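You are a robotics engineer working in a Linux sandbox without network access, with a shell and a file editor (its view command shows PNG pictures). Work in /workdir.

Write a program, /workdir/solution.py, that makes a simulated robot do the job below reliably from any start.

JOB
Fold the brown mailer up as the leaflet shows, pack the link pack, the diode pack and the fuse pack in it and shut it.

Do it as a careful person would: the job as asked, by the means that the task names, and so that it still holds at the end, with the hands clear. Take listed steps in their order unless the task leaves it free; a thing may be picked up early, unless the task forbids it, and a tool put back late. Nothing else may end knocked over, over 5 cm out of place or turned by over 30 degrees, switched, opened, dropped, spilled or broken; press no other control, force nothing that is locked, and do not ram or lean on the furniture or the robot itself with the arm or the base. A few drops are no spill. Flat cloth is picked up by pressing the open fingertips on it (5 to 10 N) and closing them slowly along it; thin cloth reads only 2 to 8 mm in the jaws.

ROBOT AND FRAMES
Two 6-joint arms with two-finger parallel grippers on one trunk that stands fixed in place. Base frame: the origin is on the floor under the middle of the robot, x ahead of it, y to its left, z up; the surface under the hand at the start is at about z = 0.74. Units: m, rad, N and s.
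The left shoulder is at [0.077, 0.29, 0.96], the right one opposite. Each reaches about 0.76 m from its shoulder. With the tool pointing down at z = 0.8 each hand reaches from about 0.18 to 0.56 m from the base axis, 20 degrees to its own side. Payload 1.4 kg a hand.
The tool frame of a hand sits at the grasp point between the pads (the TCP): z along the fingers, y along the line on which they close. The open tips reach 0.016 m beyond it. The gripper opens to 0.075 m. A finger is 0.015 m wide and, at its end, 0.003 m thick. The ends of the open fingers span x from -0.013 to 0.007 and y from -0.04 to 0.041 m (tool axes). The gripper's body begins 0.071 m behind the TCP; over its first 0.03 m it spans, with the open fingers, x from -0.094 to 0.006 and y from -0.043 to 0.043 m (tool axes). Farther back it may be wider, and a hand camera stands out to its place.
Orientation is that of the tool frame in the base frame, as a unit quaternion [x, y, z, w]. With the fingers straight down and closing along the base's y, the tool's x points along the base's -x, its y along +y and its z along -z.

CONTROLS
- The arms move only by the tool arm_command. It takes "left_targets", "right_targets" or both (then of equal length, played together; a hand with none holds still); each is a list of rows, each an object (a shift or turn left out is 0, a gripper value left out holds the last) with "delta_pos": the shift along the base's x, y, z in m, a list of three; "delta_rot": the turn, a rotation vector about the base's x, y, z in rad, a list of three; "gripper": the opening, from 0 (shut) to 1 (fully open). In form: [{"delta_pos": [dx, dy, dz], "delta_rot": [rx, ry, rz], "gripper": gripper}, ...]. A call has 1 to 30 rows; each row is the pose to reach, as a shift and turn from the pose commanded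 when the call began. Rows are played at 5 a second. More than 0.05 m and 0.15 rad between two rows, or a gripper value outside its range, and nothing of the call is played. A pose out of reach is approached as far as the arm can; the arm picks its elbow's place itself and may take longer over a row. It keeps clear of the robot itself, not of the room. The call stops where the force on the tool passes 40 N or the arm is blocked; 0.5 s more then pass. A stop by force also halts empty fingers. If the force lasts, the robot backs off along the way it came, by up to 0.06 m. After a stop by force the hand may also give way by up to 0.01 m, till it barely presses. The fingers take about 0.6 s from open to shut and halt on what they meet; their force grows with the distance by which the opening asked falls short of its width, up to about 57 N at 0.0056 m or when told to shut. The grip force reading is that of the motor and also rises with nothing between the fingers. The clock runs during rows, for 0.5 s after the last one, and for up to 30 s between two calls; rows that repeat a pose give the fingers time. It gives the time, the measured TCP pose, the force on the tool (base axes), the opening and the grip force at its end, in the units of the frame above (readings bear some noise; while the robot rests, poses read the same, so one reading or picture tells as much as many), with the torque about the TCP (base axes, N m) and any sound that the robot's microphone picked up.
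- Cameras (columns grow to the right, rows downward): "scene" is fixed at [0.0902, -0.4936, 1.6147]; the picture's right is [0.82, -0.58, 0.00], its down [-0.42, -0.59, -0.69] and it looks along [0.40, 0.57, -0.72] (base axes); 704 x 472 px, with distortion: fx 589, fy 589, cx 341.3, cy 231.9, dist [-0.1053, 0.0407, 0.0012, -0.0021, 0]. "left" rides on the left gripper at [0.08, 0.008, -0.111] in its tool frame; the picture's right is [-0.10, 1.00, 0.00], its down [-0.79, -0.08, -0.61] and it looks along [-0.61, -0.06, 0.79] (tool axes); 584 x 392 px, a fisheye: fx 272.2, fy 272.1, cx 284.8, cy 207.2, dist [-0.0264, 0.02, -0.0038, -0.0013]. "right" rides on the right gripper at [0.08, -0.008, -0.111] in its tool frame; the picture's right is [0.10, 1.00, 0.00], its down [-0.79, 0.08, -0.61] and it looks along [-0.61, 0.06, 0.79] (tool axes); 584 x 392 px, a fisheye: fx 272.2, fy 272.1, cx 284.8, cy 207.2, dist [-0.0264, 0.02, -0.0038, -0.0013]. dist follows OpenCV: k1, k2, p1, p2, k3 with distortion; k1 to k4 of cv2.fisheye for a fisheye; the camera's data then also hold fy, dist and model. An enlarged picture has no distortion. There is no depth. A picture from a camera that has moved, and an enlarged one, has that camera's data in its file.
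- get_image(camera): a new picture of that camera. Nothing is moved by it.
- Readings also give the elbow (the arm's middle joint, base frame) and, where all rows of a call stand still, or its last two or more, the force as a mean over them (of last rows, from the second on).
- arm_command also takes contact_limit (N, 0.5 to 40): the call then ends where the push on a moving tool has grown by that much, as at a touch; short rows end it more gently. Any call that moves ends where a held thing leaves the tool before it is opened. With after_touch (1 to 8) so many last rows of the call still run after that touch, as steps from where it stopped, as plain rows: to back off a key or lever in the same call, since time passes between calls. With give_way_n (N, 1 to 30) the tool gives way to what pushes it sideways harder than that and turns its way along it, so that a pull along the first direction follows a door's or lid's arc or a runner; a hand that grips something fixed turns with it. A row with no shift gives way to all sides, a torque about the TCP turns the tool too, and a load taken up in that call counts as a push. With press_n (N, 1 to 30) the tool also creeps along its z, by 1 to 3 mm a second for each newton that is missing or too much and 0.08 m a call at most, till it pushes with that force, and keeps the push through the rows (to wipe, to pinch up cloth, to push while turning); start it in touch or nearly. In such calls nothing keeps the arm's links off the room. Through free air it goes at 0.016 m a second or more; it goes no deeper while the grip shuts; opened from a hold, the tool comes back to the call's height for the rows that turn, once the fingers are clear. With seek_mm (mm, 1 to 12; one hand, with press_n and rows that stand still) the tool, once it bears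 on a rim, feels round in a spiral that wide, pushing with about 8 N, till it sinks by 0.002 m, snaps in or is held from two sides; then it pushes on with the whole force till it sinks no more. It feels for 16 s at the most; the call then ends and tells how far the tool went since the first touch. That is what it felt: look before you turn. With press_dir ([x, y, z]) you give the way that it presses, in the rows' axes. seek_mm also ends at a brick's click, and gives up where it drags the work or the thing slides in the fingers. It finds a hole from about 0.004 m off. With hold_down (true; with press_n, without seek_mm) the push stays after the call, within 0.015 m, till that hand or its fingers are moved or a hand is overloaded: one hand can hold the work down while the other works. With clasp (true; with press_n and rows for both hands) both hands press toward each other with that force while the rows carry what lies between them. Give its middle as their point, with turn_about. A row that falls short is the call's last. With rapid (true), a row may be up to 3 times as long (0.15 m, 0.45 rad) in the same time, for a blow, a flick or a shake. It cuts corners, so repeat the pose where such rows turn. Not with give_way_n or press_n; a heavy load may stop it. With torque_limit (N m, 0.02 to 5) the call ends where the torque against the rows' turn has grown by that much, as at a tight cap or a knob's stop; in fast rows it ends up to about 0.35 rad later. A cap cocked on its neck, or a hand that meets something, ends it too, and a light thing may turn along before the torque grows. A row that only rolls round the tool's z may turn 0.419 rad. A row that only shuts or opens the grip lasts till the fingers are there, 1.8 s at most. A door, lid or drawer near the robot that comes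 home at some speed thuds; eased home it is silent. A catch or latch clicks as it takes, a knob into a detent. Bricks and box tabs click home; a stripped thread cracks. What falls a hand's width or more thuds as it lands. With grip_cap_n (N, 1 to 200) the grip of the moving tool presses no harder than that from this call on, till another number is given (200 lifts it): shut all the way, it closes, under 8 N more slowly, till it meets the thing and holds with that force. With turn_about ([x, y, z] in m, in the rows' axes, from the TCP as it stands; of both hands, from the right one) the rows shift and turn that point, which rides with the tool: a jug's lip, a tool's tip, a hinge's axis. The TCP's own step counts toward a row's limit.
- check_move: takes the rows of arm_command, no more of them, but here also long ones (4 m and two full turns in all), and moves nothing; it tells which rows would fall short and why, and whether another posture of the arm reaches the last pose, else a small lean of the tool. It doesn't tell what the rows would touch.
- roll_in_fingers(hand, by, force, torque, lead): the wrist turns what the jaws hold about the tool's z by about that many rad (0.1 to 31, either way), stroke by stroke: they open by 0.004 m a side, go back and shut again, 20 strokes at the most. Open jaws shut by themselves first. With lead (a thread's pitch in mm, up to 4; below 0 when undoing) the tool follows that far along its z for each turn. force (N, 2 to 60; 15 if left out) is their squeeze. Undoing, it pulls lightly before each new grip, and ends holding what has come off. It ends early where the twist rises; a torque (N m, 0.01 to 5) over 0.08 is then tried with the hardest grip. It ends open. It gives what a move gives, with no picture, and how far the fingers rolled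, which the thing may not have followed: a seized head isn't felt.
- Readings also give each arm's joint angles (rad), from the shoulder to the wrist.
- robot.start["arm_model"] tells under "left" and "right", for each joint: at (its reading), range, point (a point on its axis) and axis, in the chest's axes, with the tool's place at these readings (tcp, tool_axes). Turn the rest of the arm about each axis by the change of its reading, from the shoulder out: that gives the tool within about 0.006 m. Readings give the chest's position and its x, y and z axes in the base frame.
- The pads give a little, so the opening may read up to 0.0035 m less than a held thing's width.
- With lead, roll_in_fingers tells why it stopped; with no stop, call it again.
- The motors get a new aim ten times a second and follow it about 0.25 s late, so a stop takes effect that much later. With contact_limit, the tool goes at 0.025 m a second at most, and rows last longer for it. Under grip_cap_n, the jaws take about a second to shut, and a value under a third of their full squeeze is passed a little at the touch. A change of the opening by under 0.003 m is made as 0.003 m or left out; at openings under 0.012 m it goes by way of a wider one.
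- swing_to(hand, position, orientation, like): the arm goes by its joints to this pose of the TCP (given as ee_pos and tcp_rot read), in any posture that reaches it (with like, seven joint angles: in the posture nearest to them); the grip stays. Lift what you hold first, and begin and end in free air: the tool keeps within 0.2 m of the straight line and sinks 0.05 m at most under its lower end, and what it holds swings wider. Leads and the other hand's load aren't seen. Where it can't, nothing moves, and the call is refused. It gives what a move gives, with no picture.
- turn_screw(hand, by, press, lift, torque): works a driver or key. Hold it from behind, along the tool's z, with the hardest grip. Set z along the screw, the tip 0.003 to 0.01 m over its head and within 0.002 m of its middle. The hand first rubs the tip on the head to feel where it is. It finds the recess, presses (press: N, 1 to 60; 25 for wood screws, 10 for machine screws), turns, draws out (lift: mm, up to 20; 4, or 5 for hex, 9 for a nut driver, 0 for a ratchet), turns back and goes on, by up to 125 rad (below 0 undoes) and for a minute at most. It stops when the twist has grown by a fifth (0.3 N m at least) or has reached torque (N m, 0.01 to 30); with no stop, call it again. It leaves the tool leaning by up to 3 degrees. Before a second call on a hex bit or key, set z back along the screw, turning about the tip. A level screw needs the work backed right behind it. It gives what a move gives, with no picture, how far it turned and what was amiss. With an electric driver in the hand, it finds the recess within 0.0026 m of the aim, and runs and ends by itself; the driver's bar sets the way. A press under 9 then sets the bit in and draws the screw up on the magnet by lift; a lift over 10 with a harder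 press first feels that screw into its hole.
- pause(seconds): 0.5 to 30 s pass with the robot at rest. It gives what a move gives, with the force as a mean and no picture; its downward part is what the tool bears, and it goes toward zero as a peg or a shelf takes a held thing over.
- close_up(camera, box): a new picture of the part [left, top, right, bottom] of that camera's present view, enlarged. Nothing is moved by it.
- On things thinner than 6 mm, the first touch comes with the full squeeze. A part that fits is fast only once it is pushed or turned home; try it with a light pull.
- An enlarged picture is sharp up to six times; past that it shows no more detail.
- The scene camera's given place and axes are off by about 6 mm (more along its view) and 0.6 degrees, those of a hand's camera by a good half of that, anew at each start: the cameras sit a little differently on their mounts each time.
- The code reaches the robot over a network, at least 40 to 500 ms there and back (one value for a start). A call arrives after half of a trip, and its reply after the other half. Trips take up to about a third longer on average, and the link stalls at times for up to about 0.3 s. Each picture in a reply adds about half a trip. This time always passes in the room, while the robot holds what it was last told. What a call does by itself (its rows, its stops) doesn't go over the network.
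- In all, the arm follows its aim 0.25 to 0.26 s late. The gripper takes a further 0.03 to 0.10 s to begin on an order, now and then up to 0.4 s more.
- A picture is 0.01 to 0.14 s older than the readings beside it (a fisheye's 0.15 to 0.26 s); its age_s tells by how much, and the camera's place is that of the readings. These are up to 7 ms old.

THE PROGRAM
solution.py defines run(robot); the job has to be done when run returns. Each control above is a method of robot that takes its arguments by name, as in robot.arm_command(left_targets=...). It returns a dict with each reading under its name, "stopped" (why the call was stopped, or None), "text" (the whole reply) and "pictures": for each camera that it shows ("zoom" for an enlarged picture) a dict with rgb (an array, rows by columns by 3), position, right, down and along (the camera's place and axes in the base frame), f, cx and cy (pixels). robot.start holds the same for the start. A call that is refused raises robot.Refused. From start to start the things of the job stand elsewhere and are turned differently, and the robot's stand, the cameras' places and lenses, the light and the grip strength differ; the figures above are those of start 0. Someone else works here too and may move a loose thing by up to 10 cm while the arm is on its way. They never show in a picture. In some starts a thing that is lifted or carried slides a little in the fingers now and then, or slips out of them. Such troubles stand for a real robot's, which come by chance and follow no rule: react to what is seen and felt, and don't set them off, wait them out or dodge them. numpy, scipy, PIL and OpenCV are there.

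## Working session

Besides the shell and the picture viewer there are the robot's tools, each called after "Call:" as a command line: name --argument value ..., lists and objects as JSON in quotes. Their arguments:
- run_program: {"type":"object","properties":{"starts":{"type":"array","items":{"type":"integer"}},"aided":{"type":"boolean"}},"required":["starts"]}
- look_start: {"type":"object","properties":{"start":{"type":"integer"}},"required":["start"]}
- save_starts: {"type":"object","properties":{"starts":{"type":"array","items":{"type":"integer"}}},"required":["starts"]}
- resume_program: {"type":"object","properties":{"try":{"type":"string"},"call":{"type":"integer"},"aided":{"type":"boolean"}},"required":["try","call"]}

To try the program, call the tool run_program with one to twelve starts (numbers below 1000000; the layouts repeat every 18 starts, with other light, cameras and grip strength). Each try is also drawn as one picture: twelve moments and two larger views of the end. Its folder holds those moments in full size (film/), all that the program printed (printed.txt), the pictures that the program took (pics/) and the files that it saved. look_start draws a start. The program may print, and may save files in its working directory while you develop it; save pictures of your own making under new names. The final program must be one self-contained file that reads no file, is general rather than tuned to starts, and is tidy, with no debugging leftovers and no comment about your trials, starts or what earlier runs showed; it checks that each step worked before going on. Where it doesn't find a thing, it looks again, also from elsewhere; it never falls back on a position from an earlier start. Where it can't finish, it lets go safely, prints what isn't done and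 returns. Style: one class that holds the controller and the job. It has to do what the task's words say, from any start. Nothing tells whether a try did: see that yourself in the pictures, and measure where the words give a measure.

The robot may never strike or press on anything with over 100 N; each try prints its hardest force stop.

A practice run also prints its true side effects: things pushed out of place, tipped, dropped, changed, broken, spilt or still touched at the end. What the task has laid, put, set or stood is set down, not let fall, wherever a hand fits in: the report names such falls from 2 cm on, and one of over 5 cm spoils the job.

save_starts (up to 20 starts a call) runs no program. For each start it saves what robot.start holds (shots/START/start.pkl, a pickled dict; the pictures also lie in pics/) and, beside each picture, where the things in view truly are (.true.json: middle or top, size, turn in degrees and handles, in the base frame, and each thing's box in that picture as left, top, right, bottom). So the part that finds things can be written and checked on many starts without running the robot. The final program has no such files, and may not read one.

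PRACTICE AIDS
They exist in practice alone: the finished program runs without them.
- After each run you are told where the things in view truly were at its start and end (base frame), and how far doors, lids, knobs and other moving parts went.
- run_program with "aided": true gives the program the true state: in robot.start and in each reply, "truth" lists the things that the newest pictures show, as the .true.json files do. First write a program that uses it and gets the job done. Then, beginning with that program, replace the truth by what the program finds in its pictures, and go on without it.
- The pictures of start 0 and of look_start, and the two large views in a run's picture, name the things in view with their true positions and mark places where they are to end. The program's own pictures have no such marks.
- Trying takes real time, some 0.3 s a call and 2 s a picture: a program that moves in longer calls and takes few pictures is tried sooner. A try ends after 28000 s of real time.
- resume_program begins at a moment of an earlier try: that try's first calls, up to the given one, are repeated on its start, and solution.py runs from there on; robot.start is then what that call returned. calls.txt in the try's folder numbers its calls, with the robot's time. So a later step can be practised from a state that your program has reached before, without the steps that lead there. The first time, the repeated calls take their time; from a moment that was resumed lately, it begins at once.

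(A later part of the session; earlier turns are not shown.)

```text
truly, parts that move: brown mailer front wall turns from 90 (shut) to 0 (open) degrees: 0 at the start, 0 to 146.2 on the way, 86.8 at the end; brown mailer left front ear turns from 90 (shut) to 0 (open) degrees: -0 at the start, -27 to -0 on the way, -11.9 at the end; brown mailer left outer wall turns from 90 (shut) to 0 (open) degrees: -0 at the start, -0.1 to 0.1 on the way, 0 at the end; brown mailer right inner wall turns from 90 (shut) to 0 (open) degrees: 0 at the start, 0 to 50.2 on the way, 21 at the end; brown mailer right wall top turns from 90 (shut) to 0 (open) degrees: 0 at the start, -0.8 to 0.9 on the way, -0.7 at the end; brown mailer left wall top turns from 90 (shut) to 0 (open) degrees: 0 at the start, 0 to 0.5 on the way, 0 at the end; brown mailer right outer wall turns from 90 (shut) to 0 (open) degrees: -0 at the start, -0.1 to 0.2 on the way, 0.1 at the end; brown mailer right back ear turns from 90 (shut) to 0 (open) degrees: 0 at the start, -0.1 to 0.2 on the way, 0.2 at the end
END raise the front wall 106 199  box(-1,-1)0 lfe=-12 li=22 rfe=-12 rt=-1 ri=21

start 163: the program ran to its end; ended at 198 s after 104 calls; force stops 0; side effects: none; picture: runs/087_start163/film.png
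truly, at the start (base frame, m): brown mailer middle [0.272, -0.003, 0.741], turned -69.0 degrees; link pack middle [0.581, -0.307, 0.748], turned -126.0 degrees; brown mailer inside top [0.276, -0.001, 0.743], turned -69.0 degrees; diode pack middle [0.511, -0.189, 0.748], turned 24.0 degrees; fuse pack middle [0.488, 0.261, 0.748], turned 121.0 degrees; brown mailer back wall middle [0.356, 0.029, 0.741], turned to -0.0 degrees (shut 90.0, open 0.0); brown mailer left back ear middle [0.31, 0.145, 0.741], turned to 0.0 degrees (shut 90.0, open 0.0); brown mailer lid middle [0.437, 0.06, 0.741], turned to -0.0 degrees (shut 90.0, open 0.0); brown mailer left lid wing middle [0.396, 0.168, 0.741], turned to 0.0 degrees (shut 90.0, open 0.0); brown mailer left outer wall middle [0.224, 0.124, 0.741], turned to -0.0 degrees (shut 90.0, open 0.0); brown mailer left wall top middle [0.212, 0.158, 0.741], turned to 0.0 degrees (shut 90.0, open 0.0); two-stud strip middle [0.26, -0.455, 0.745], turned -5.0 degrees; brown mailer left inner wall middle [0.199, 0.191, 0.741], turned to 0.0 degrees (shut 90.0, open 0.0); brown mailer front wall middle [0.189, -0.034, 0.741], turned to 0.0 degrees (shut 90.0, open 0.0); brown mailer right back ear middle [0.398, -0.089, 0.741], turned to 0.0 degrees (shut 90.0, open 0.0); brown mailer left front ear middle [0.146, 0.083, 0.741], turned to -0.0 degrees (shut 90.0, open 0.0)
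truly, at the end (base frame, m): brown mailer middle [0.347, 0.043, 0.742], turned -89.0 degrees; link pack middle [0.581, -0.307, 0.748], turned -126.0 degrees; brown mailer inside top [0.351, 0.043, 0.743], turned -89.0 degrees; diode pack middle [0.512, -0.244, 0.748], turned 24.0 degrees; fuse pack middle [0.506, 0.259, 0.748], turned 121.0 degrees; brown mailer right front ear middle [0.284, -0.082, 0.772], turned to -12.9 degrees (shut 90.0, open 0.0); brown mailer right inner wall middle [0.349, -0.162, 0.753], turned to 21.2 degrees (shut 90.0, open 0.0); brown mailer left inner wall middle [0.345, 0.248, 0.753], turned to 20.7 degrees (shut 90.0, open 0.0); brown mailer left front ear middle [0.282, 0.167, 0.772], turned to -12.9 degrees (shut 90.0, open 0.0); brown mailer right wall top middle [0.348, -0.129, 0.742], turned to -0.6 degrees (shut 90.0, open 0.0); brown mailer left wall top middle [0.345, 0.215, 0.742], turned to -0.2 degrees (shut 90.0, open 0.0); brown mailer right outer wall middle [0.348, -0.093, 0.742], turned to 0.1 degrees (shut 90.0, open 0.0); brown mailer left outer wall middle [0.346, 0.179, 0.742], turned to 0.0 degrees (shut 90.0, open 0.0); brown mailer right back ear middle [0.436, -0.081, 0.742], turned to 0.1 degrees (shut 90.0, open 0.0); brown mailer left back ear middle [0.433, 0.169, 0.742], turned to 0.0 degrees (shut 90.0, open 0.0); brown mailer front wall middle [0.289, 0.042, 0.774], turned to 87.3 degrees (shut 90.0, open 0.0)
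truly, parts that move: brown mailer back wall turns from 90 (shut) to 0 (open) degrees: -0 at the start, -0.1 to 0.1 on the way, 0 at the end; brown mailer left back ear turns from 90 (shut) to 0 (open) degrees: 0 at the start, -0.1 to 0 on the way, 0 at the end; brown mailer lid turns from 90 (shut) to 0 (open) degrees: -0 at the start, -0 to -0 on the way, -0 at the end; brown mailer left lid wing turns from 90 (shut) to 0 (open) degrees: 0 at the start, 0 to 0.1 on the way, 0 at the end; brown mailer left outer wall turns from 90 (shut) to 0 (open) degrees: -0 at the start, -0.1 to 0.1 on the way, 0 at the end; brown mailer left wall top turns from 90 (shut) to 0 (open) degrees: 0 at the start, -0.2 to 1.8 on the way, -0.2 at the end; brown mailer left inner wall turns from 90 (shut) to 0 (open) degrees: 0 at the start, -0.2 to 49.7 on the way, 20.7 at the end; brown mailer front wall turns from 90 (shut) to 0 (open) degrees: 0 at the start, 0 to 147 on the way, 87.3 at the end
END raise the front wall 104 197  box(-1,1)0 front=87 lfe=-13 li=21 rfe=-13 rt=-1 ri=21

start 145: the program ran to its end; ended at 225 s after 104 calls; force stops 0; side effects: none; picture: runs/087_start145/film.png
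truly, at the start (base frame, m): brown mailer middle [0.272, -0.003, 0.741], turned -69.0 degrees; link pack middle [0.581, -0.307, 0.748], turned -126.0 degrees; brown mailer inside top [0.276, -0.001, 0.743], turned -69.0 degrees; diode pack middle [0.511, -0.189, 0.748], turned 24.0 degrees; fuse pack middle [0.488, 0.261, 0.748], turned 121.0 degrees; brown mailer right wall top middle [0.333, -0.164, 0.741], turned to 0.0 degrees (shut 90.0, open 0.0); brown mailer right inner wall middle [0.345, -0.197, 0.741], turned to 0.0 degrees (shut 90.0, open 0.0); brown mailer right outer wall middle [0.32, -0.13, 0.741], turned to -0.0 degrees (shut 90.0, open 0.0); brown mailer back wall middle [0.356, 0.029, 0.741], turned to -0.0 degrees (shut 90.0, open 0.0); brown mailer left back ear middle [0.31, 0.145, 0.741], turned to 0.0 degrees (shut 90.0, open 0.0); brown mailer right back ear middle [0.398, -0.089, 0.741], turned to 0.0 degrees (shut 90.0, open 0.0); brown mailer left lid wing middle [0.396, 0.168, 0.741], turned to 0.0 degrees (shut 90.0, open 0.0); brown mailer left outer wall middle [0.224, 0.124, 0.741], turned to -0.0 degrees (shut 90.0, open 0.0); brown mailer lid middle [0.437, 0.06, 0.741], turned to -0.0 degrees (shut 90.0, open 0.0); brown mailer right front ear middle [0.234, -0.151, 0.741], turned to -0.0 degrees (shut 90.0, open 0.0); brown mailer left wall top middle [0.212, 0.158, 0.741], turned to 0.0 degrees (shut 90.0, open 0.0)
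truly, at the end (base frame, m): brown mailer middle [0.349, 0.044, 0.742], turned -89.0 degrees; link pack middle [0.581, -0.307, 0.748], turned -126.0 degrees; brown mailer inside top [0.353, 0.044, 0.743], turned -89.0 degrees; diode pack middle [0.511, -0.242, 0.748], turned 24.0 degrees; fuse pack middle [0.507, 0.261, 0.748], turned 121.0 degrees; brown mailer right front ear middle [0.288, -0.082, 0.772], turned to -10.5 degrees (shut 90.0, open 0.0); brown mailer left inner wall middle [0.346, 0.249, 0.753], turned to 21.0 degrees (shut 90.0, open 0.0); brown mailer right inner wall middle [0.352, -0.161, 0.753], turned to 21.1 degrees (shut 90.0, open 0.0); brown mailer left front ear middle [0.284, 0.167, 0.772], turned to -10.5 degrees (shut 90.0, open 0.0); brown mailer right wall top middle [0.351, -0.128, 0.742], turned to -0.8 degrees (shut 90.0, open 0.0); brown mailer left wall top middle [0.346, 0.216, 0.742], turned to -0.6 degrees (shut 90.0, open 0.0); brown mailer right outer wall middle [0.351, -0.092, 0.742], turned to 0.1 degrees (shut 90.0, open 0.0); brown mailer left outer wall middle [0.347, 0.18, 0.742], turned to 0.1 degrees (shut 90.0, open 0.0); brown mailer left back ear middle [0.434, 0.17, 0.742], turned to 0.2 degrees (shut 90.0, open 0.0); brown mailer right back ear middle [0.438, -0.08, 0.742], turned to 0.2 degrees (shut 90.0, open 0.0); four-stud strip middle [0.28, -0.35, 0.745], turned -3.0 degrees
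truly, parts that move: brown mailer right wall top turns from 90 (shut) to 0 (open) degrees: 0 at the start, -0.9 to 0.8 on the way, -0.8 at the end; brown mailer right inner wall turns from 90 (shut) to 0 (open) degrees: 0 at the start, 0 to 49.5 on the way, 21.1 at the end; brown mailer right outer wall turns from 90 (shut) to 0 (open) degrees: -0 at the start, -0.1 to 0.2 on the way, 0.1 at the end; brown mailer back wall turns from 90 (shut) to 0 (open) degrees: -0 at the start, -0.1 to -0 on the way, 0 at the end; brown mailer left back ear turns from 90 (shut) to 0 (open) degrees: 0 at the start, -0.1 to 0.2 on the way, 0.2 at the end; brown mailer right back ear turns from 90 (shut) to 0 (open) degrees: 0 at the start, -0.1 to 0.2 on the way, 0.2 at the end; brown mailer left lid wing turns from 90 (shut) to 0 (open) degrees: 0 at the start, 0 to 0.1 on the way, 0.1 at the end; brown mailer left outer wall turns from 90 (shut) to 0 (open) degrees: -0 at the start, -0.1 to 0.2 on the way, 0.1 at the end
END raise the front wall 104 224  box(-0,1)-0 lfe=-10 lt=-1 li=21 rfe=-10 rt=-1 ri=21

start 127: the program ran to its end; ended at 221 s after 116 calls; force stops 0; side effects: none; picture: runs/087_start127/film.png
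truly, at the start (base frame, m): brown mailer middle [0.272, -0.003, 0.741], turned -69.0 degrees; link pack middle [0.581, -0.307, 0.748], turned -126.0 degrees; brown mailer inside top [0.276, -0.001, 0.743], turned -69.0 degrees; diode pack middle [0.511, -0.189, 0.748], turned 24.0 degrees; fuse pack middle [0.488, 0.261, 0.748], turned 121.0 degrees; two-stud strip middle [0.26, -0.455, 0.745], turned -5.0 degrees; three-stud strip middle [0.3, -0.4, 0.745], turned 1.0 degrees; orange riser middle [0.35, -0.45, 0.745], turned -86.0 degrees; brown mailer left outer wall middle [0.224, 0.124, 0.741], turned to -0.0 degrees (shut 90.0, open 0.0); brown mailer left back ear middle [0.31, 0.145, 0.741], turned to 0.0 degrees (shut 90.0, open 0.0); four-stud strip middle [0.28, -0.35, 0.745], turned -3.0 degrees; brown mailer left wall top middle [0.212, 0.158, 0.741], turned to 0.0 degrees (shut 90.0, open 0.0); brown mailer back wall middle [0.356, 0.029, 0.741], turned to -0.0 degrees (shut 90.0, open 0.0); brown mailer left front ear middle [0.146, 0.083, 0.741], turned to -0.0 degrees (shut 90.0, open 0.0); brown mailer left inner wall middle [0.199, 0.191, 0.741], turned to 0.0 degrees (shut 90.0, open 0.0); brown mailer front wall middle [0.189, -0.034, 0.741], turned to 0.0 degrees (shut 90.0, open 0.0)
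truly, at the end (base frame, m): brown mailer middle [0.348, 0.044, 0.742], turned -89.0 degrees; link pack middle [0.581, -0.307, 0.748], turned -126.0 degrees; brown mailer inside top [0.352, 0.044, 0.743], turned -89.0 degrees; diode pack middle [0.512, -0.243, 0.748], turned 24.0 degrees; fuse pack middle [0.528, 0.264, 0.748], turned 129.0 degrees; brown mailer right front ear middle [0.286, -0.081, 0.772], turned to -12.2 degrees (shut 90.0, open 0.0); brown mailer right inner wall middle [0.35, -0.161, 0.753], turned to 20.8 degrees (shut 90.0, open 0.0); brown mailer left inner wall middle [0.346, 0.249, 0.753], turned to 21.4 degrees (shut 90.0, open 0.0); brown mailer left front ear middle [0.283, 0.168, 0.772], turned to -12.2 degrees (shut 90.0, open 0.0); brown mailer right wall top middle [0.35, -0.127, 0.742], turned to -0.7 degrees (shut 90.0, open 0.0); brown mailer left wall top middle [0.346, 0.216, 0.742], turned to 0.0 degrees (shut 90.0, open 0.0); brown mailer right outer wall middle [0.349, -0.092, 0.742], turned to 0.1 degrees (shut 90.0, open 0.0); brown mailer left outer wall middle [0.346, 0.18, 0.742], turned to 0.0 degrees (shut 90.0, open 0.0); brown mailer left back ear middle [0.434, 0.17, 0.742], turned to 0.1 degrees (shut 90.0, open 0.0); brown mailer right back ear middle [0.437, -0.08, 0.742], turned to 0.1 degrees (shut 90.0, open 0.0); brown mailer front wall middle [0.29, 0.044, 0.774], turned to 86.9 degrees (shut 90.0, open 0.0)
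truly, parts that move: brown mailer left outer wall turns from 90 (shut) to 0 (open) degrees: -0 at the start, -0.1 to 0.1 on the way, 0 at the end; brown mailer left back ear turns from 90 (shut) to 0 (open) degrees: 0 at the start, -0.1 to 0.1 on the way, 0.1 at the end; brown mailer left wall top turns from 90 (shut) to 0 (open) degrees: 0 at the start, 0 to 0.9 on the way, 0 at the end; brown mailer back wall turns from 90 (shut) to 0 (open) degrees: -0 at the start, -0.1 to 0.1 on the way, 0 at the end; brown mailer left front ear turns from 90 (shut) to 0 (open) degrees: -0 at the start, -27.1 to -0 on the way, -12.2 at the end; brown mailer left inner wall turns from 90 (shut) to 0 (open) degrees: 0 at the start, 0 to 49.9 on the way, 21.4 at the end; brown mailer front wall turns from 90 (shut) to 0 (open) degrees: 0 at the start, 0 to 146.2 on the way, 86.9 at the end; brown mailer right outer wall turns from 90 (shut) to 0 (open) degrees: -0 at the start, -0.1 to 0.2 on the way, 0.1 at the end
END raise the front wall 116 220  box(-1,1)0 front=87 lfe=-12 li=21 rfe=-12 rt=-1 ri=21

start 159: the program ran to its end; ended at 200 s after 102 calls; force stops 0; side effects: none; picture: runs/087_start159/film.png
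truly, at the start (base frame, m): brown mailer middle [0.333, 0.048, 0.741], turned -81.0 degrees; link pack middle [0.463, -0.242, 0.748], turned 7.0 degrees; brown mailer inside top [0.337, 0.049, 0.743], turned -81.0 degrees; diode pack middle [0.559, -0.167, 0.748], turned -103.0 degrees; fuse pack middle [0.443, 0.308, 0.748], turned -17.0 degrees; brown mailer left outer wall middle [0.312, 0.182, 0.741], turned to -0.0 degrees (shut 90.0, open 0.0); brown mailer left front ear middle [0.227, 0.158, 0.741], turned to -0.0 degrees (shut 90.0, open 0.0); brown mailer left wall top middle [0.306, 0.218, 0.741], turned to 0.0 degrees (shut 90.0, open 0.0); brown mailer left back ear middle [0.4, 0.185, 0.741], turned to 0.0 degrees (shut 90.0, open 0.0); brown mailer front wall middle [0.245, 0.034, 0.741], turned to 0.0 degrees (shut 90.0, open 0.0); brown mailer left inner wall middle [0.3, 0.252, 0.741], turned to 0.0 degrees (shut 90.0, open 0.0); brown mailer back wall middle [0.421, 0.062, 0.741], turned to -0.0 degrees (shut 90.0, open 0.0); brown mailer right front ear middle [0.266, -0.089, 0.741], turned to -0.0 degrees (shut 90.0, open 0.0); brown mailer right outer wall middle [0.354, -0.086, 0.741], turned to -0.0 degrees (shut 90.0, open 0.0); brown mailer right wall top middle [0.36, -0.122, 0.741], turned to 0.0 degrees (shut 90.0, open 0.0); brown mailer left lid wing middle [0.489, 0.19, 0.741], turned to 0.0 degrees (shut 90.0, open 0.0)
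truly, at the end (base frame, m): brown mailer middle [0.338, 0.077, 0.742], turned -85.0 degrees; link pack middle [0.463, -0.242, 0.748], turned 7.0 degrees; brown mailer inside top [0.342, 0.077, 0.743], turned -85.0 degrees; diode pack middle [0.559, -0.213, 0.748], turned -103.0 degrees; fuse pack middle [0.493, 0.277, 0.748], turned -16.0 degrees; brown mailer right front ear middle [0.285, -0.052, 0.772], turned to -12.8 degrees (shut 90.0, open 0.0); brown mailer left inner wall middle [0.322, 0.281, 0.753], turned to 21.7 degrees (shut 90.0, open 0.0); brown mailer left front ear middle [0.265, 0.196, 0.772], turned to -12.8 degrees (shut 90.0, open 0.0); brown mailer right inner wall middle [0.355, -0.128, 0.753], turned to 21.3 degrees (shut 90.0, open 0.0); brown mailer left wall top middle [0.325, 0.248, 0.742], turned to -0.0 degrees (shut 90.0, open 0.0); brown mailer right wall top middle [0.352, -0.094, 0.742], turned to -0.8 degrees (shut 90.0, open 0.0); brown mailer right outer wall middle [0.349, -0.059, 0.742], turned to 0.1 degrees (shut 90.0, open 0.0); brown mailer left outer wall middle [0.327, 0.212, 0.742], turned to 0.1 degrees (shut 90.0, open 0.0); brown mailer left back ear middle [0.416, 0.209, 0.742], turned to 0.1 degrees (shut 90.0, open 0.0); four-stud strip middle [0.28, -0.3, 0.745], turned -3.0 degrees; brown mailer front wall middle [0.281, 0.072, 0.774], turned to 87.4 degrees (shut 90.0, open 0.0)
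truly, parts that move: brown mailer left outer wall turns from 90 (shut) to 0 (open) degrees: -0 at the start, -0.1 to 0.1 on the way, 0.1 at the end; brown mailer left front ear turns from 90 (shut) to 0 (open) degrees: -0 at the start, -27.9 to -0 on the way, -12.8 at the end; brown mailer left wall top turns from 90 (shut) to 0 (open) degrees: 0 at the start, 0 to 0.4 on the way, -0 at the end; brown mailer left back ear turns from 90 (shut) to 0 (open) degrees: 0 at the start, 0 to 0.1 on the way, 0.1 at the end; brown mailer front wall turns from 90 (shut) to 0 (open) degrees: 0 at the start, 0 to 147 on the way, 87.4 at the end; brown mailer left inner wall turns from 90 (shut) to 0 (open) degrees: 0 at the start, 0 to 51.3 on the way, 21.7 at the end; brown mailer back wall turns from 90 (shut) to 0 (open) degrees: -0 at the start, -0.1 to 0.1 on the way, 0.1 at the end; brown mailer right front ear turns from 90 (shut) to 0 (open) degrees: -0 at the start, -27.9 to -0 on the way, -12.8 at the end
END raise the front wall 102 200  box(-2,0)1 front=87 lfe=-13 li=22 rfe=-13 rt=-1 ri=21

start 141: the program ran to its end; ended at 182 s after 93 calls; force stops 0; side effects: none; picture: runs/087_start141/film.png
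truly, at the start (base frame, m): brown mailer middle [0.333, 0.048, 0.741], turned -81.0 degrees; link pack middle [0.463, -0.242, 0.748], turned 7.0 degrees; brown mailer inside top [0.337, 0.049, 0.743], turned -81.0 degrees; diode pack middle [0.559, -0.167, 0.748], turned -103.0 degrees; fuse pack middle [0.443, 0.308, 0.748], turned -17.0 degrees; brown mailer left back ear middle [0.4, 0.185, 0.741], turned to 0.0 degrees (shut 90.0, open 0.0); brown mailer left outer wall middle [0.312, 0.182, 0.741], turned to -0.0 degrees (shut 90.0, open 0.0); brown mailer left wall top middle [0.306, 0.218, 0.741], turned to 0.0 degrees (shut 90.0, open 0.0); brown mailer left inner wall middle [0.3, 0.252, 0.741], turned to 0.0 degrees (shut 90.0, open 0.0); brown mailer back wall middle [0.421, 0.062, 0.741], turned to -0.0 degrees (shut 90.0, open 0.0); brown mailer left lid wing middle [0.489, 0.19, 0.741], turned to 0.0 degrees (shut 90.0, open 0.0); brown mailer left front ear middle [0.227, 0.158, 0.741], turned to -0.0 degrees (shut 90.0, open 0.0); brown mailer right front ear middle [0.266, -0.089, 0.741], turned to -0.0 degrees (shut 90.0, open 0.0); brown mailer lid middle [0.507, 0.076, 0.741], turned to -0.0 degrees (shut 90.0, open 0.0); brown mailer right outer wall middle [0.354, -0.086, 0.741], turned to -0.0 degrees (shut 90.0, open 0.0); brown mailer front wall middle [0.245, 0.034, 0.741], turned to 0.0 degrees (shut 90.0, open 0.0)
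truly, at the end (base frame, m): brown mailer middle [0.332, 0.079, 0.741], turned -87.0 degrees; link pack middle [0.463, -0.242, 0.748], turned 7.0 degrees; brown mailer inside top [0.336, 0.079, 0.743], turned -87.0 degrees; diode pack middle [0.56, -0.212, 0.748], turned -103.0 degrees; fuse pack middle [0.502, 0.309, 0.748], turned -17.0 degrees; brown mailer right front ear middle [0.274, -0.048, 0.772], turned to -12.3 degrees (shut 90.0, open 0.0); brown mailer left inner wall middle [0.323, 0.284, 0.753], turned to 21.1 degrees (shut 90.0, open 0.0); brown mailer right inner wall middle [0.341, -0.126, 0.753], turned to 21.1 degrees (shut 90.0, open 0.0); brown mailer left front ear middle [0.263, 0.2, 0.772], turned to -12.3 degrees (shut 90.0, open 0.0); brown mailer right wall top middle [0.34, -0.093, 0.742], turned to -0.8 degrees (shut 90.0, open 0.0); brown mailer left wall top middle [0.324, 0.25, 0.742], turned to -0.2 degrees (shut 90.0, open 0.0); brown mailer right outer wall middle [0.338, -0.057, 0.742], turned to 0.1 degrees (shut 90.0, open 0.0); brown mailer left outer wall middle [0.326, 0.215, 0.742], turned to 0.0 degrees (shut 90.0, open 0.0); brown mailer left back ear middle [0.414, 0.208, 0.742], turned to 0.1 degrees (shut 90.0, open 0.0); brown mailer right back ear middle [0.425, -0.042, 0.742], turned to 0.0 degrees (shut 90.0, open 0.0); four-stud strip middle [0.28, -0.3, 0.745], turned -3.0 degrees
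truly, parts that move: brown mailer left back ear turns from 90 (shut) to 0 (open) degrees: 0 at the start, 0 to 0.1 on the way, 0.1 at the end; brown mailer left outer wall turns from 90 (shut) to 0 (open) degrees: -0 at the start, -0.1 to 0.2 on the way, 0 at the end; brown mailer left wall top turns from 90 (shut) to 0 (open) degrees: 0 at the start, -0.2 to 2.2 on the way, -0.2 at the end; brown mailer left inner wall turns from 90 (shut) to 0 (open) degrees: 0 at the start, 0 to 50.2 on the way, 21.1 at the end; brown mailer back wall turns from 90 (shut) to 0 (open) degrees: -0 at the start, -0.1 to 0.1 on the way, 0 at the end; brown mailer left lid wing turns from 90 (shut) to 0 (open) degrees: 0 at the start, 0 to 0 on the way, 0 at the end; brown mailer left front ear turns from 90 (shut) to 0 (open) degrees: -0 at the start, -27.4 to -0 on the way, -12.3 at the end; brown mailer right front ear turns from 90 (shut) to 0 (open) degrees: -0 at the start, -27.4 to 0.1 on the way, -12.3 at the end
END raise the front wall 93 182  box(-1,0)1 lfe=-12 li=21 rfe=-12 rt=-1 ri=21

start 150: the program ran to its end; ended at 249 s after 113 calls; force stops 0; side effects: none; picture: runs/087_start150/film.png
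truly, at the start (base frame, m): brown mailer middle [0.436, 0.152, 0.741], turned -88.0 degrees; link pack middle [0.569, -0.149, 0.748], turned 9.0 degrees; brown mailer inside top [0.44, 0.152, 0.743], turned -88.0 degrees; diode pack middle [0.621, -0.052, 0.748], turned -139.0 degrees; fuse pack middle [0.551, 0.445, 0.748], turned -116.0 degrees; brown mailer left front ear middle [0.344, 0.274, 0.741], turned to -0.0 degrees (shut 90.0, open 0.0); two-stud strip middle [0.36, -0.305, 0.745], turned -5.0 degrees; brown mailer front wall middle [0.347, 0.149, 0.741], turned to 0.0 degrees (shut 90.0, open 0.0); beige fuse middle [0.415, -0.615, 0.745], turned -2.0 degrees; orange riser middle [0.45, -0.3, 0.745], turned -86.0 degrees; brown mailer left outer wall middle [0.431, 0.287, 0.741], turned to -0.0 degrees (shut 90.0, open 0.0); brown mailer left wall top middle [0.43, 0.323, 0.741], turned to 0.0 degrees (shut 90.0, open 0.0); three-stud strip middle [0.4, -0.25, 0.745], turned 1.0 degrees; brown mailer left inner wall middle [0.429, 0.359, 0.741], turned to 0.0 degrees (shut 90.0, open 0.0); blue switch middle [0.407, -0.67, 0.753], slid to 0.0 (shut 0.0, open 0.006); blue switch module middle [0.41, -0.67, 0.745], turned 3.0 degrees
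truly, at the end (base frame, m): brown mailer middle [0.345, 0.091, 0.742], turned -88.0 degrees; link pack middle [0.579, -0.183, 0.748], turned 9.0 degrees; brown mailer inside top [0.349, 0.092, 0.743], turned -88.0 degrees; diode pack middle [0.471, -0.186, 0.748], turned -139.0 degrees; fuse pack middle [0.551, 0.445, 0.748], turned -116.0 degrees; brown mailer right front ear middle [0.288, -0.036, 0.772], turned to -8.8 degrees (shut 90.0, open 0.0); brown mailer left inner wall middle [0.338, 0.296, 0.753], turned to 21.7 degrees (shut 90.0, open 0.0); brown mailer left front ear middle [0.278, 0.214, 0.772], turned to -8.8 degrees (shut 90.0, open 0.0); brown mailer right inner wall middle [0.353, -0.114, 0.753], turned to 21.3 degrees (shut 90.0, open 0.0); brown mailer left wall top middle [0.339, 0.263, 0.742], turned to -0.0 degrees (shut 90.0, open 0.0); brown mailer right wall top middle [0.352, -0.08, 0.742], turned to -0.7 degrees (shut 90.0, open 0.0); brown mailer left outer wall middle [0.34, 0.227, 0.742], turned to 0.0 degrees (shut 90.0, open 0.0); brown mailer right outer wall middle [0.351, -0.045, 0.742], turned to 0.1 degrees (shut 90.0, open 0.0); four-stud strip middle [0.377, -0.2, 0.745], turned -3.0 degrees; brown mailer left back ear middle [0.428, 0.22, 0.742], turned to 0.1 degrees (shut 90.0, open 0.0); three-stud strip middle [0.4, -0.25, 0.745], turned 1.0 degrees
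truly, parts that move: brown mailer left front ear turns from 90 (shut) to 0 (open) degrees: -0 at the start, -22 to -0 on the way, -8.8 at the end; brown mailer front wall turns from 90 (shut) to 0 (open) degrees: 0 at the start, 0 to 144.5 on the way, 85.8 at the end; brown mailer left outer wall turns from 90 (shut) to 0 (open) degrees: -0 at the start, -0.1 to 0.1 on the way, 0 at the end; brown mailer left wall top turns from 90 (shut) to 0 (open) degrees: 0 at the start, -0.1 to 0.3 on the way, -0 at the end; brown mailer left inner wall turns from 90 (shut) to 0 (open) degrees: 0 at the start, 0 to 51.1 on the way, 21.7 at the end; blue switch slides from 0 (shut) to 6 (open) mm: 0 at the start, 0 to 0 on the way, 0 at the end; brown mailer right front ear turns from 90 (shut) to 0 (open) degrees: -0 at the start, -22 to 0.1 on the way, -8.8 at the end; brown mailer right inner wall turns from 90 (shut) to 0 (open) degrees: 0 at the start, 0 to 50.1 on the way, 21.3 at the end
END raise the front wall 113 248  box(-1,-1)-0 lfe=-9 li=22 rfe=-9 rt=-1 ri=21

start 168: the program ran to its end; ended at 231 s after 104 calls; force stops 0; side effects: none; picture: runs/087_start168/film.png
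truly, at the start (base frame, m): brown mailer middle [0.436, 0.152, 0.741], turned -88.0 degrees; link pack middle [0.569, -0.149, 0.748], turned 9.0 degrees; brown mailer inside top [0.44, 0.152, 0.743], turned -88.0 degrees; diode pack middle [0.621, -0.052, 0.748], turned -139.0 degrees; fuse pack middle [0.551, 0.445, 0.748], turned -116.0 degrees; brown mailer left front ear middle [0.344, 0.274, 0.741], turned to -0.0 degrees (shut 90.0, open 0.0); brown mailer left outer wall middle [0.431, 0.287, 0.741], turned to -0.0 degrees (shut 90.0, open 0.0); brown mailer left wall top middle [0.43, 0.323, 0.741], turned to 0.0 degrees (shut 90.0, open 0.0); brown mailer front wall middle [0.347, 0.149, 0.741], turned to 0.0 degrees (shut 90.0, open 0.0); brown mailer left inner wall middle [0.429, 0.359, 0.741], turned to 0.0 degrees (shut 90.0, open 0.0); brown mailer left back ear middle [0.519, 0.279, 0.741], turned to 0.0 degrees (shut 90.0, open 0.0); brown mailer back wall middle [0.525, 0.155, 0.741], turned to -0.0 degrees (shut 90.0, open 0.0); two-stud strip middle [0.36, -0.305, 0.745], turned -5.0 degrees; brown mailer right front ear middle [0.353, 0.024, 0.741], turned to -0.0 degrees (shut 90.0, open 0.0); brown mailer left lid wing middle [0.609, 0.273, 0.741], turned to 0.0 degrees (shut 90.0, open 0.0); orange riser middle [0.45, -0.3, 0.745], turned -86.0 degrees
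truly, at the end (base frame, m): brown mailer middle [0.344, 0.089, 0.741], turned -89.0 degrees; link pack middle [0.581, -0.186, 0.748], turned 8.0 degrees; brown mailer inside top [0.348, 0.089, 0.743], turned -89.0 degrees; diode pack middle [0.478, -0.187, 0.748], turned -139.0 degrees; fuse pack middle [0.551, 0.445, 0.748], turned -116.0 degrees; brown mailer right front ear middle [0.284, -0.036, 0.772], turned to -9.0 degrees (shut 90.0, open 0.0); brown mailer left inner wall middle [0.34, 0.295, 0.752], turned to 20.8 degrees (shut 90.0, open 0.0); brown mailer left front ear middle [0.279, 0.213, 0.772], turned to -9.0 degrees (shut 90.0, open 0.0); brown mailer right inner wall middle [0.348, -0.116, 0.753], turned to 21.0 degrees (shut 90.0, open 0.0); brown mailer left wall top middle [0.341, 0.261, 0.742], turned to -1.1 degrees (shut 90.0, open 0.0); brown mailer right wall top middle [0.347, -0.082, 0.742], turned to -0.7 degrees (shut 90.0, open 0.0); brown mailer right outer wall middle [0.347, -0.047, 0.742], turned to 0.1 degrees (shut 90.0, open 0.0); brown mailer left outer wall middle [0.341, 0.225, 0.742], turned to 0.1 degrees (shut 90.0, open 0.0); four-stud strip middle [0.38, -0.2, 0.745], turned -3.0 degrees; brown mailer left back ear middle [0.429, 0.216, 0.742], turned to 0.1 degrees (shut 90.0, open 0.0); brown mailer right back ear middle [0.434, -0.034, 0.742], turned to 0.0 degrees (shut 90.0, open 0.0)
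truly, parts that move: brown mailer left front ear turns from 90 (shut) to 0 (open) degrees: -0 at the start, -22 to 0.1 on the way, -9 at the end; brown mailer left outer wall turns from 90 (shut) to 0 (open) degrees: -0 at the start, -0.1 to 0.2 on the way, 0.1 at the end; brown mailer left wall top turns from 90 (shut) to 0 (open) degrees: 0 at the start, -1.1 to 1.3 on the way, -1.1 at the end; brown mailer front wall turns from 90 (shut) to 0 (open) degrees: 0 at the start, 0 to 144.5 on the way, 85.8 at the end; brown mailer left inner wall turns from 90 (shut) to 0 (open) degrees: 0 at the start, 0 to 48.5 on the way, 20.8 at the end; brown mailer left back ear turns from 90 (shut) to 0 (open) degrees: 0 at the start, 0 to 0.1 on the way, 0.1 at the end; brown mailer back wall turns from 90 (shut) to 0 (open) degrees: -0 at the start, -0.1 to 0.1 on the way, 0 at the end; brown mailer right front ear turns from 90 (shut) to 0 (open) degrees: -0 at the start, -22 to -0 on the way, -9 at the end
END raise the front wall 104 230  box(0,-1)-0 lfe=-9 lt=-1 li=21 rfe=-9 rt=-1 ri=21

start 157: the program ran to its end; ended at 344 s after 171 calls; force stops 0; side effects: none; picture: runs/087_start157/film.png
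truly, at the start (base frame, m): brown mailer middle [0.413, 0.042, 0.741], turned -102.0 degrees; link pack middle [0.526, -0.263, 0.748], turned 15.0 degrees; brown mailer inside top [0.417, 0.041, 0.743], turned -102.0 degrees; diode pack middle [0.66, -0.188, 0.748], turned 40.0 degrees; fuse pack middle [0.656, 0.285, 0.748], turned -26.0 degrees; two-stud strip middle [0.36, -0.455, 0.745], turned -5.0 degrees; three-stud strip middle [0.4, -0.4, 0.745], turned 1.0 degrees; orange riser middle [0.45, -0.45, 0.745], turned -86.0 degrees; brown mailer left front ear middle [0.354, 0.183, 0.741], turned to -0.0 degrees (shut 90.0, open 0.0); brown mailer front wall middle [0.326, 0.061, 0.741], turned to 0.0 degrees (shut 90.0, open 0.0); four-stud strip middle [0.38, -0.35, 0.745], turned -3.0 degrees; brown mailer left outer wall middle [0.442, 0.175, 0.741], turned to -0.0 degrees (shut 90.0, open 0.0); brown mailer left wall top middle [0.45, 0.21, 0.741], turned to 0.0 degrees (shut 90.0, open 0.0); brown mailer left inner wall middle [0.457, 0.244, 0.741], turned to 0.0 degrees (shut 90.0, open 0.0); orange riser middle [0.54, -0.44, 0.745], turned -95.0 degrees; beige fuse middle [0.415, -0.765, 0.745], turned -2.0 degrees
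truly, at the end (base frame, m): brown mailer middle [0.384, 0.056, 0.742], turned -90.0 degrees; link pack middle [0.526, -0.263, 0.748], turned 15.0 degrees; brown mailer inside top [0.388, 0.056, 0.743], turned -90.0 degrees; diode pack middle [0.63, -0.242, 0.748], turned 40.0 degrees; fuse pack middle [0.656, 0.285, 0.748], turned -26.0 degrees; brown mailer left inner wall middle [0.386, 0.261, 0.753], turned to 20.1 degrees (shut 90.0, open 0.0); brown mailer right inner wall middle [0.383, -0.149, 0.75], turned to 16.0 degrees (shut 90.0, open 0.0); brown mailer right wall top middle [0.383, -0.115, 0.742], turned to 0.2 degrees (shut 90.0, open 0.0); brown mailer left wall top middle [0.386, 0.228, 0.742], turned to 0.2 degrees (shut 90.0, open 0.0); brown mailer left front ear middle [0.298, 0.182, 0.742], turned to 0.0 degrees (shut 90.0, open 0.0); brown mailer right outer wall middle [0.383, -0.08, 0.741], turned to -0.0 degrees (shut 90.0, open 0.0); brown mailer left outer wall middle [0.385, 0.192, 0.742], turned to 0.1 degrees (shut 90.0, open 0.0); brown mailer right front ear middle [0.296, -0.068, 0.742], turned to 0.3 degrees (shut 90.0, open 0.0); brown mailer right back ear middle [0.471, -0.069, 0.742], turned to 0.0 degrees (shut 90.0, open 0.0); brown mailer left back ear middle [0.473, 0.181, 0.742], turned to 0.2 degrees (shut 90.0, open 0.0); four-stud strip middle [0.38, -0.35, 0.745], turned -3.0 degrees
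truly, parts that move: brown mailer left front ear turns from 90 (shut) to 0 (open) degrees: -0 at the start, -0 to 0.1 on the way, 0 at the end; brown mailer front wall turns from 90 (shut) to 0 (open) degrees: 0 at the start, 0 to 6.1 on the way, 0 at the end; brown mailer left outer wall turns from 90 (shut) to 0 (open) degrees: -0 at the start, -0.1 to 0.4 on the way, 0.1 at the end; brown mailer left wall top turns from 90 (shut) to 0 (open) degrees: 0 at the start, -0.8 to 1.7 on the way, 0.2 at the end; brown mailer left inner wall turns from 90 (shut) to 0 (open) degrees: 0 at the start, 0 to 48.8 on the way, 20.1 at the end; brown mailer right front ear turns from 90 (shut) to 0 (open) degrees: -0 at the start, -0 to 0.3 on the way, 0.3 at the end; brown mailer right wall top turns from 90 (shut) to 0 (open) degrees: 0 at the start, -1.1 to 0.3 on the way, 0.2 at the end; brown mailer right inner wall turns from 90 (shut) to 0 (open) degrees: 0 at the start, 0 to 16.1 on the way, 16 at the end
Setback: the front did not stay folded
Setback: the front did not stay folded
Setback: the front did not stay folded
Setback: the front did not stay folded
Stopped: the front did not stay folded. Not done: lift the front wall, raise the front wall
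END lift the front wall 171 344  box(-1,2)0 li=20 ri=16
```

```bash
cd /workdir && cp -r src src_087 && python3 dev/lg.py 087_start157 3 5 all | cut -c1-190
```

```text
== 3 lift the left flap call 74 t 128
75 pinch_up L(-8,210,44)e(0,1,-1)g74f[-5,1,1] box(-1,0)-1
76 pinch_up L(-12,211,11)e(-4,2,-3)g74f[1,2,2]
77 pinch_up L(-12,211,3)e(-4,2,-3)g74f[-1,2,17]
78 pinch_up L(-23,212,-1)e(-11,1,-3)g74f[0,-1,18]
79 pinch_up L(-23,211,-2)e(-11,5,-3)g69f[0,2,20] box(-1,2)-1
80 pinch_up L(-23,210,4)e(-11,4,-2)g69f[-2,3,11] lt=2 li=6
81 pinch_up L(-23,197,22)e(-10,0,-7)g61f[-3,5,18] box(-4,0)-2 li=49
82 pinch_up L(-12,208,65)e(1,0,1)g74f[-1,-1,-3] lt=-1 li=21
83 rest L(-48,210,144)e(2,0,4)g45f[4,-3,1]
LOC v33 [ 0.376  0.056 -4.4  ] 0.3s 0.98 off(2,0)-0.2 li=21/18
== 4 lift the right flap call 84 t 152
85 pinch_up R(-8,209,44)e(-0,0,-2)g74f[-6,2,-1] box(2,0)-0
86 pinch_up R(-12,211,11)e(-4,2,-2)g74f[0,-1,2]
87 pinch_up R(-11,210,4)e(-3,1,-2)g74f[-1,2,19]
88 pinch_up R(-12,211,1)e(-1,1,0)g74f[3,-4,10]
89 pinch_up R(-12,211,-1)e(-2,6,-2)g66f[-2,5,20] box(1,-2)-0
90 pinch_up R(-12,211,4)e(-2,6,-2)g64f[-1,5,20] ri=8
91 pinch_up R(-12,190,14)e(-1,-4,-13)g37f[-2,5,16] box(5,-3)-1 ri=16
92 pinch_up R(-8,206,65)e(2,-1,1)g74f[-1,0,-2] box(4,-3)-1
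93 rest R(-50,210,144)e(-0,-0,4)g42f[2,-2,1]
LOC v34 [ 0.381  0.052 -5.244] 0.4s 0.98 off(-0,1)-0.4 ri=16/16
== 5 lift the front wall call 94 t 176
95 pinch_up R(-92,63,42)e(-1,3,-4)g74f[-4,4,1] box(-0,1)-0
96 pinch_up R(-94,65,12)e(-4,5,-1)g74f[0,1,2]
97 pinch_up R(-95,63,5)e(-4,3,-1)g74f[-1,0,18]
98 pinch_up R(-95,65,2)e(-1,2,1)g74f[4,-3,10]
99 pinch_up R(-95,66,0)e(-6,3,-1)g61f[-4,1,22] box(-2,1)-0
100 pinch_up R(-93,66,4)e(-4,3,-2)g60f[-7,2,21] box(-1,1)-0 front=6
101 pinch_up R(-66,67,6)e(13,4,-19)g15f[-5,3,14] box(-3,1)-0
102 pinch_up R(-91,62,62)e(1,-1,-1)g74f[0,0,-4] box(-4,1)-1
103 rest R(-50,211,143)e(-0,1,3)g26f[4,-2,1]
LOC v35 [ 0.377  0.051 -5.839] 0.3s 0.98 off(-1,2)-0.8
105 pinch_up R(-92,63,43)e(-1,3,-3)g74f[-3,6,1] box(-1,2)-1
106 pinch_up R(-93,64,10)e(-3,4,-4)g74f[0,0,2]
107 pinch_up R(-93,62,4)e(-2,2,-1)g74f[-1,0,19]
108 pinch_up R(-94,63,3)e(-1,2,2)g74f[5,-2,12]
109 pinch_up R(-97,64,-0)e(-8,3,-1)g62f[-3,2,24] box(-2,1)-1
110 pinch_up R(-89,64,3)e(-0,2,-3)g31f[-4,1,20] box(-4,1)-1
111 pinch_up R(-69,65,0)e(-3,4,-14)g0.0f[-7,2,16] box(-5,1)-1
112 pinch_up R(-87,61,64)e(2,-1,0)g74f[0,0,-3] box(-3,1)0
113 rest R(-49,210,144)e(1,-0,4)g31f[3,-2,1]
LOC v36 [ 0.374  0.051 -5.61 ] 0.2s 0.98 off(-0,1)0.0
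115 bring L(385,188,71)e(-2,3,-2)g0.0f[-6,3,0] R(361,84,70)e(-0,1,-3)g0.0f[-5,4,-1] box(-0,1)0
LOC v37 [ 0.375  0.053 -5.564] 0.1s 0.99 off(-1,-0)-0.0
118 drag L(385,189,0)e(-2,3,-3)g0.0f[1,1,11] R(357,85,1)e(-5,3,-2)g0.0f[0,2,12] box(-1,-0)-0
119 drag L(378,193,2)e(2,3,-1)g0.0f[6,-2,4] R(359,86,1)e(-17,6,-2)g0.0f[-10,3,10] box(-2,1)-0
120 drag L(375,193,2)e(3,3,-1)g0.0f[6,-1,4] R(365,84,2)e(-23,7,-1)g0.0f[-10,3,12] box(-0,2)2
121 drag L(373,193,2)e(2,3,-1)g0.0f[7,0,4] R(368,84,1)e(-26,8,-2)g0.0f[-10,4,11] box(1,2)3
122 drag L(375,195,64)e(2,2,2)g0.0f[0,-1,-4] R(368,83,61)e(-1,-0,1)g0.0f[1,2,-3]
123 rest L(-49,210,145)e(1,-0,5)g0.0f[4,-2,1] R(-49,213,146)e(1,3,6)g0.0f[4,-4,2] box(0,-0)-3
LOC v39 [ 0.376  0.054 -2.597] 0.1s 0.98 off(-0,1)-0.0
126 bring L(381,192,72)e(-2,3,-1)g0.0f[-6,3,0] R(369,82,73)e(-2,1,-0)g0.0f[-5,5,-1] box(-0,1)-0
LOC v41 [ 0.377  0.055 -2.461] 0.1s 0.99 off(-0,-1)-0.1
129 drag L(380,192,0)e(-2,3,-3)g0.0f[1,0,12] R(366,82,1)e(-5,1,-2)g0.0f[1,2,12] box(-0,-1)-0
130 drag L(379,191,2)e(3,1,-1)g0.0f[7,0,5] R(368,83,1)e(-8,3,-2)g0.0f[-8,2,10]
131 drag L(377,192,3)e(7,1,-0)g0.0f[7,-2,4] R(368,83,1)e(-12,4,-2)g0.0f[-9,3,10] box(-1,0)-0
132 drag L(374,193,2)e(7,1,-1)g0.0f[7,-1,5] R(368,83,1)e(-15,5,-2)g0.0f[-9,3,10] box(-2,0)-0
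133 drag L(374,194,64)e(-0,1,2)g0.0f[0,-1,-3] R(367,82,63)e(-1,-1,2)g0.0f[0,-1,-3]
134 rest L(-50,209,146)e(0,-1,6)g0.0f[4,-2,1] R(-49,211,144)e(1,1,4)g0.0f[3,-3,1] box(-1,1)-3
LOC v43 [ 0.376  0.055 -2.217] 0.2s 0.98 off(-0,1)-0.4
137 pinch_up R(-90,60,44)e(-0,-0,-2)g74f[-4,4,0] box(-0,1)-0
138 pinch_up R(-94,63,11)e(-4,3,-3)g74f[0,0,2]
139 pinch_up R(-96,61,5)e(-5,1,-1)g74f[-1,2,18]
140 pinch_up R(-95,64,3)e(-1,3,3)g74f[4,-3,12]
141 pinch_up R(-99,65,0)e(-9,4,0)g61f[-2,2,22] box(-2,-0)-0
142 pinch_up R(-84,65,2)e(6,4,-4)g22f[-3,2,18] box(-4,-0)-1
143 pinch_up R(-69,66,1)e(-3,5,-11)g0.0f[-7,3,16] box(-5,-0)-1
144 pinch_up R(-91,59,64)e(2,-2,1)g74f[0,0,-3] box(-4,-0)-1
145 rest R(-49,211,144)e(1,1,4)g30f[4,-3,1]
LOC v45 [ 0.372  0.053 -2.891] 0.3s 0.98 off(-1,2)-0.7
147 bring L(377,189,71)e(-1,1,-2)g0.0f[-6,3,0] R(364,82,70)e(-1,1,-3)g0.4f[-5,4,0] box(-1,2)-1
LOC v46 [ 0.372  0.055 -2.66 ] 0.1s 0.99 off(-1,-0)-0.9
150 drag L(375,191,0)e(-3,2,-3)g0.0f[0,0,11] R(361,83,1)e(-4,1,-2)g0.4f[-1,3,13] box(-1,-0)-1
151 drag L(375,191,2)e(-1,1,-1)g0.0f[6,-5,4] R(362,83,1)e(-14,3,-2)g0.4f[-9,3,11]
152 drag L(374,192,2)e(0,0,-1)g0.0f[4,-4,4] R(364,83,1)e(-22,5,-2)g0.4f[-11,2,10] box(0,1)0
153 drag L(373,193,2)e(0,1,-1)g0.0f[6,-4,4] R(371,81,1)e(-23,6,-2)g0.4f[-10,3,10] box(2,2)1
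154 drag L(373,194,65)e(-0,1,3)g0.0f[-1,0,-3] R(370,79,62)e(-1,-2,1)g0.4f[0,0,-3]
155 rest L(-48,209,145)e(2,-1,5)g0.0f[4,-2,2] R(-49,210,145)e(1,-0,5)g0.4f[4,-4,1] box(-2,2)-2
LOC v48 [ 0.374  0.057 -0.973] 0.1s 0.98 off(1,0)-0.6
158 pinch_up R(-90,60,44)e(0,-0,-1)g74f[-5,5,1] box(1,0)-1
159 pinch_up R(-94,63,11)e(-3,3,-2)g74f[0,0,2]
160 pinch_up R(-94,61,5)e(-4,1,-1)g74f[-1,1,19]
161 pinch_up R(-94,64,4)e(-0,3,5)g74f[5,-2,13]
162 pinch_up R(-101,64,1)e(-12,3,1)g58f[-2,1,23] box(-2,0)-1
163 pinch_up R(-83,65,2)e(6,4,-4)g11f[-2,2,18] box(-5,-0)-1
164 pinch_up R(-73,66,-1)e(-12,5,-8)g0.0f[-9,4,17] box(-6,-0)-1
165 pinch_up R(-90,61,64)e(1,1,0)g74f[1,0,-3] box(-1,0)0
166 rest R(-49,213,143)e(1,3,3)g30f[3,-2,0]
LOC v50 [ 0.374  0.055 -0.912] 0.3s 0.97 off(-1,2)0.3
168 withdraw L(-68,216,243)e(-1,0,4)g24f[-2,-1,-3] box(-1,2)0
169 rest L(-51,213,138)e(-1,3,-2)g0.0f[0,2,2]
170 withdraw R(-61,221,243)e(-1,1,4)g25f[1,1,-3]
171 rest R(-53,209,136)e(-3,-1,-4)g0.0f[1,0,2]
END lift the front wall 171 344.1  box(-1,2)0 li=20 ri=16
```

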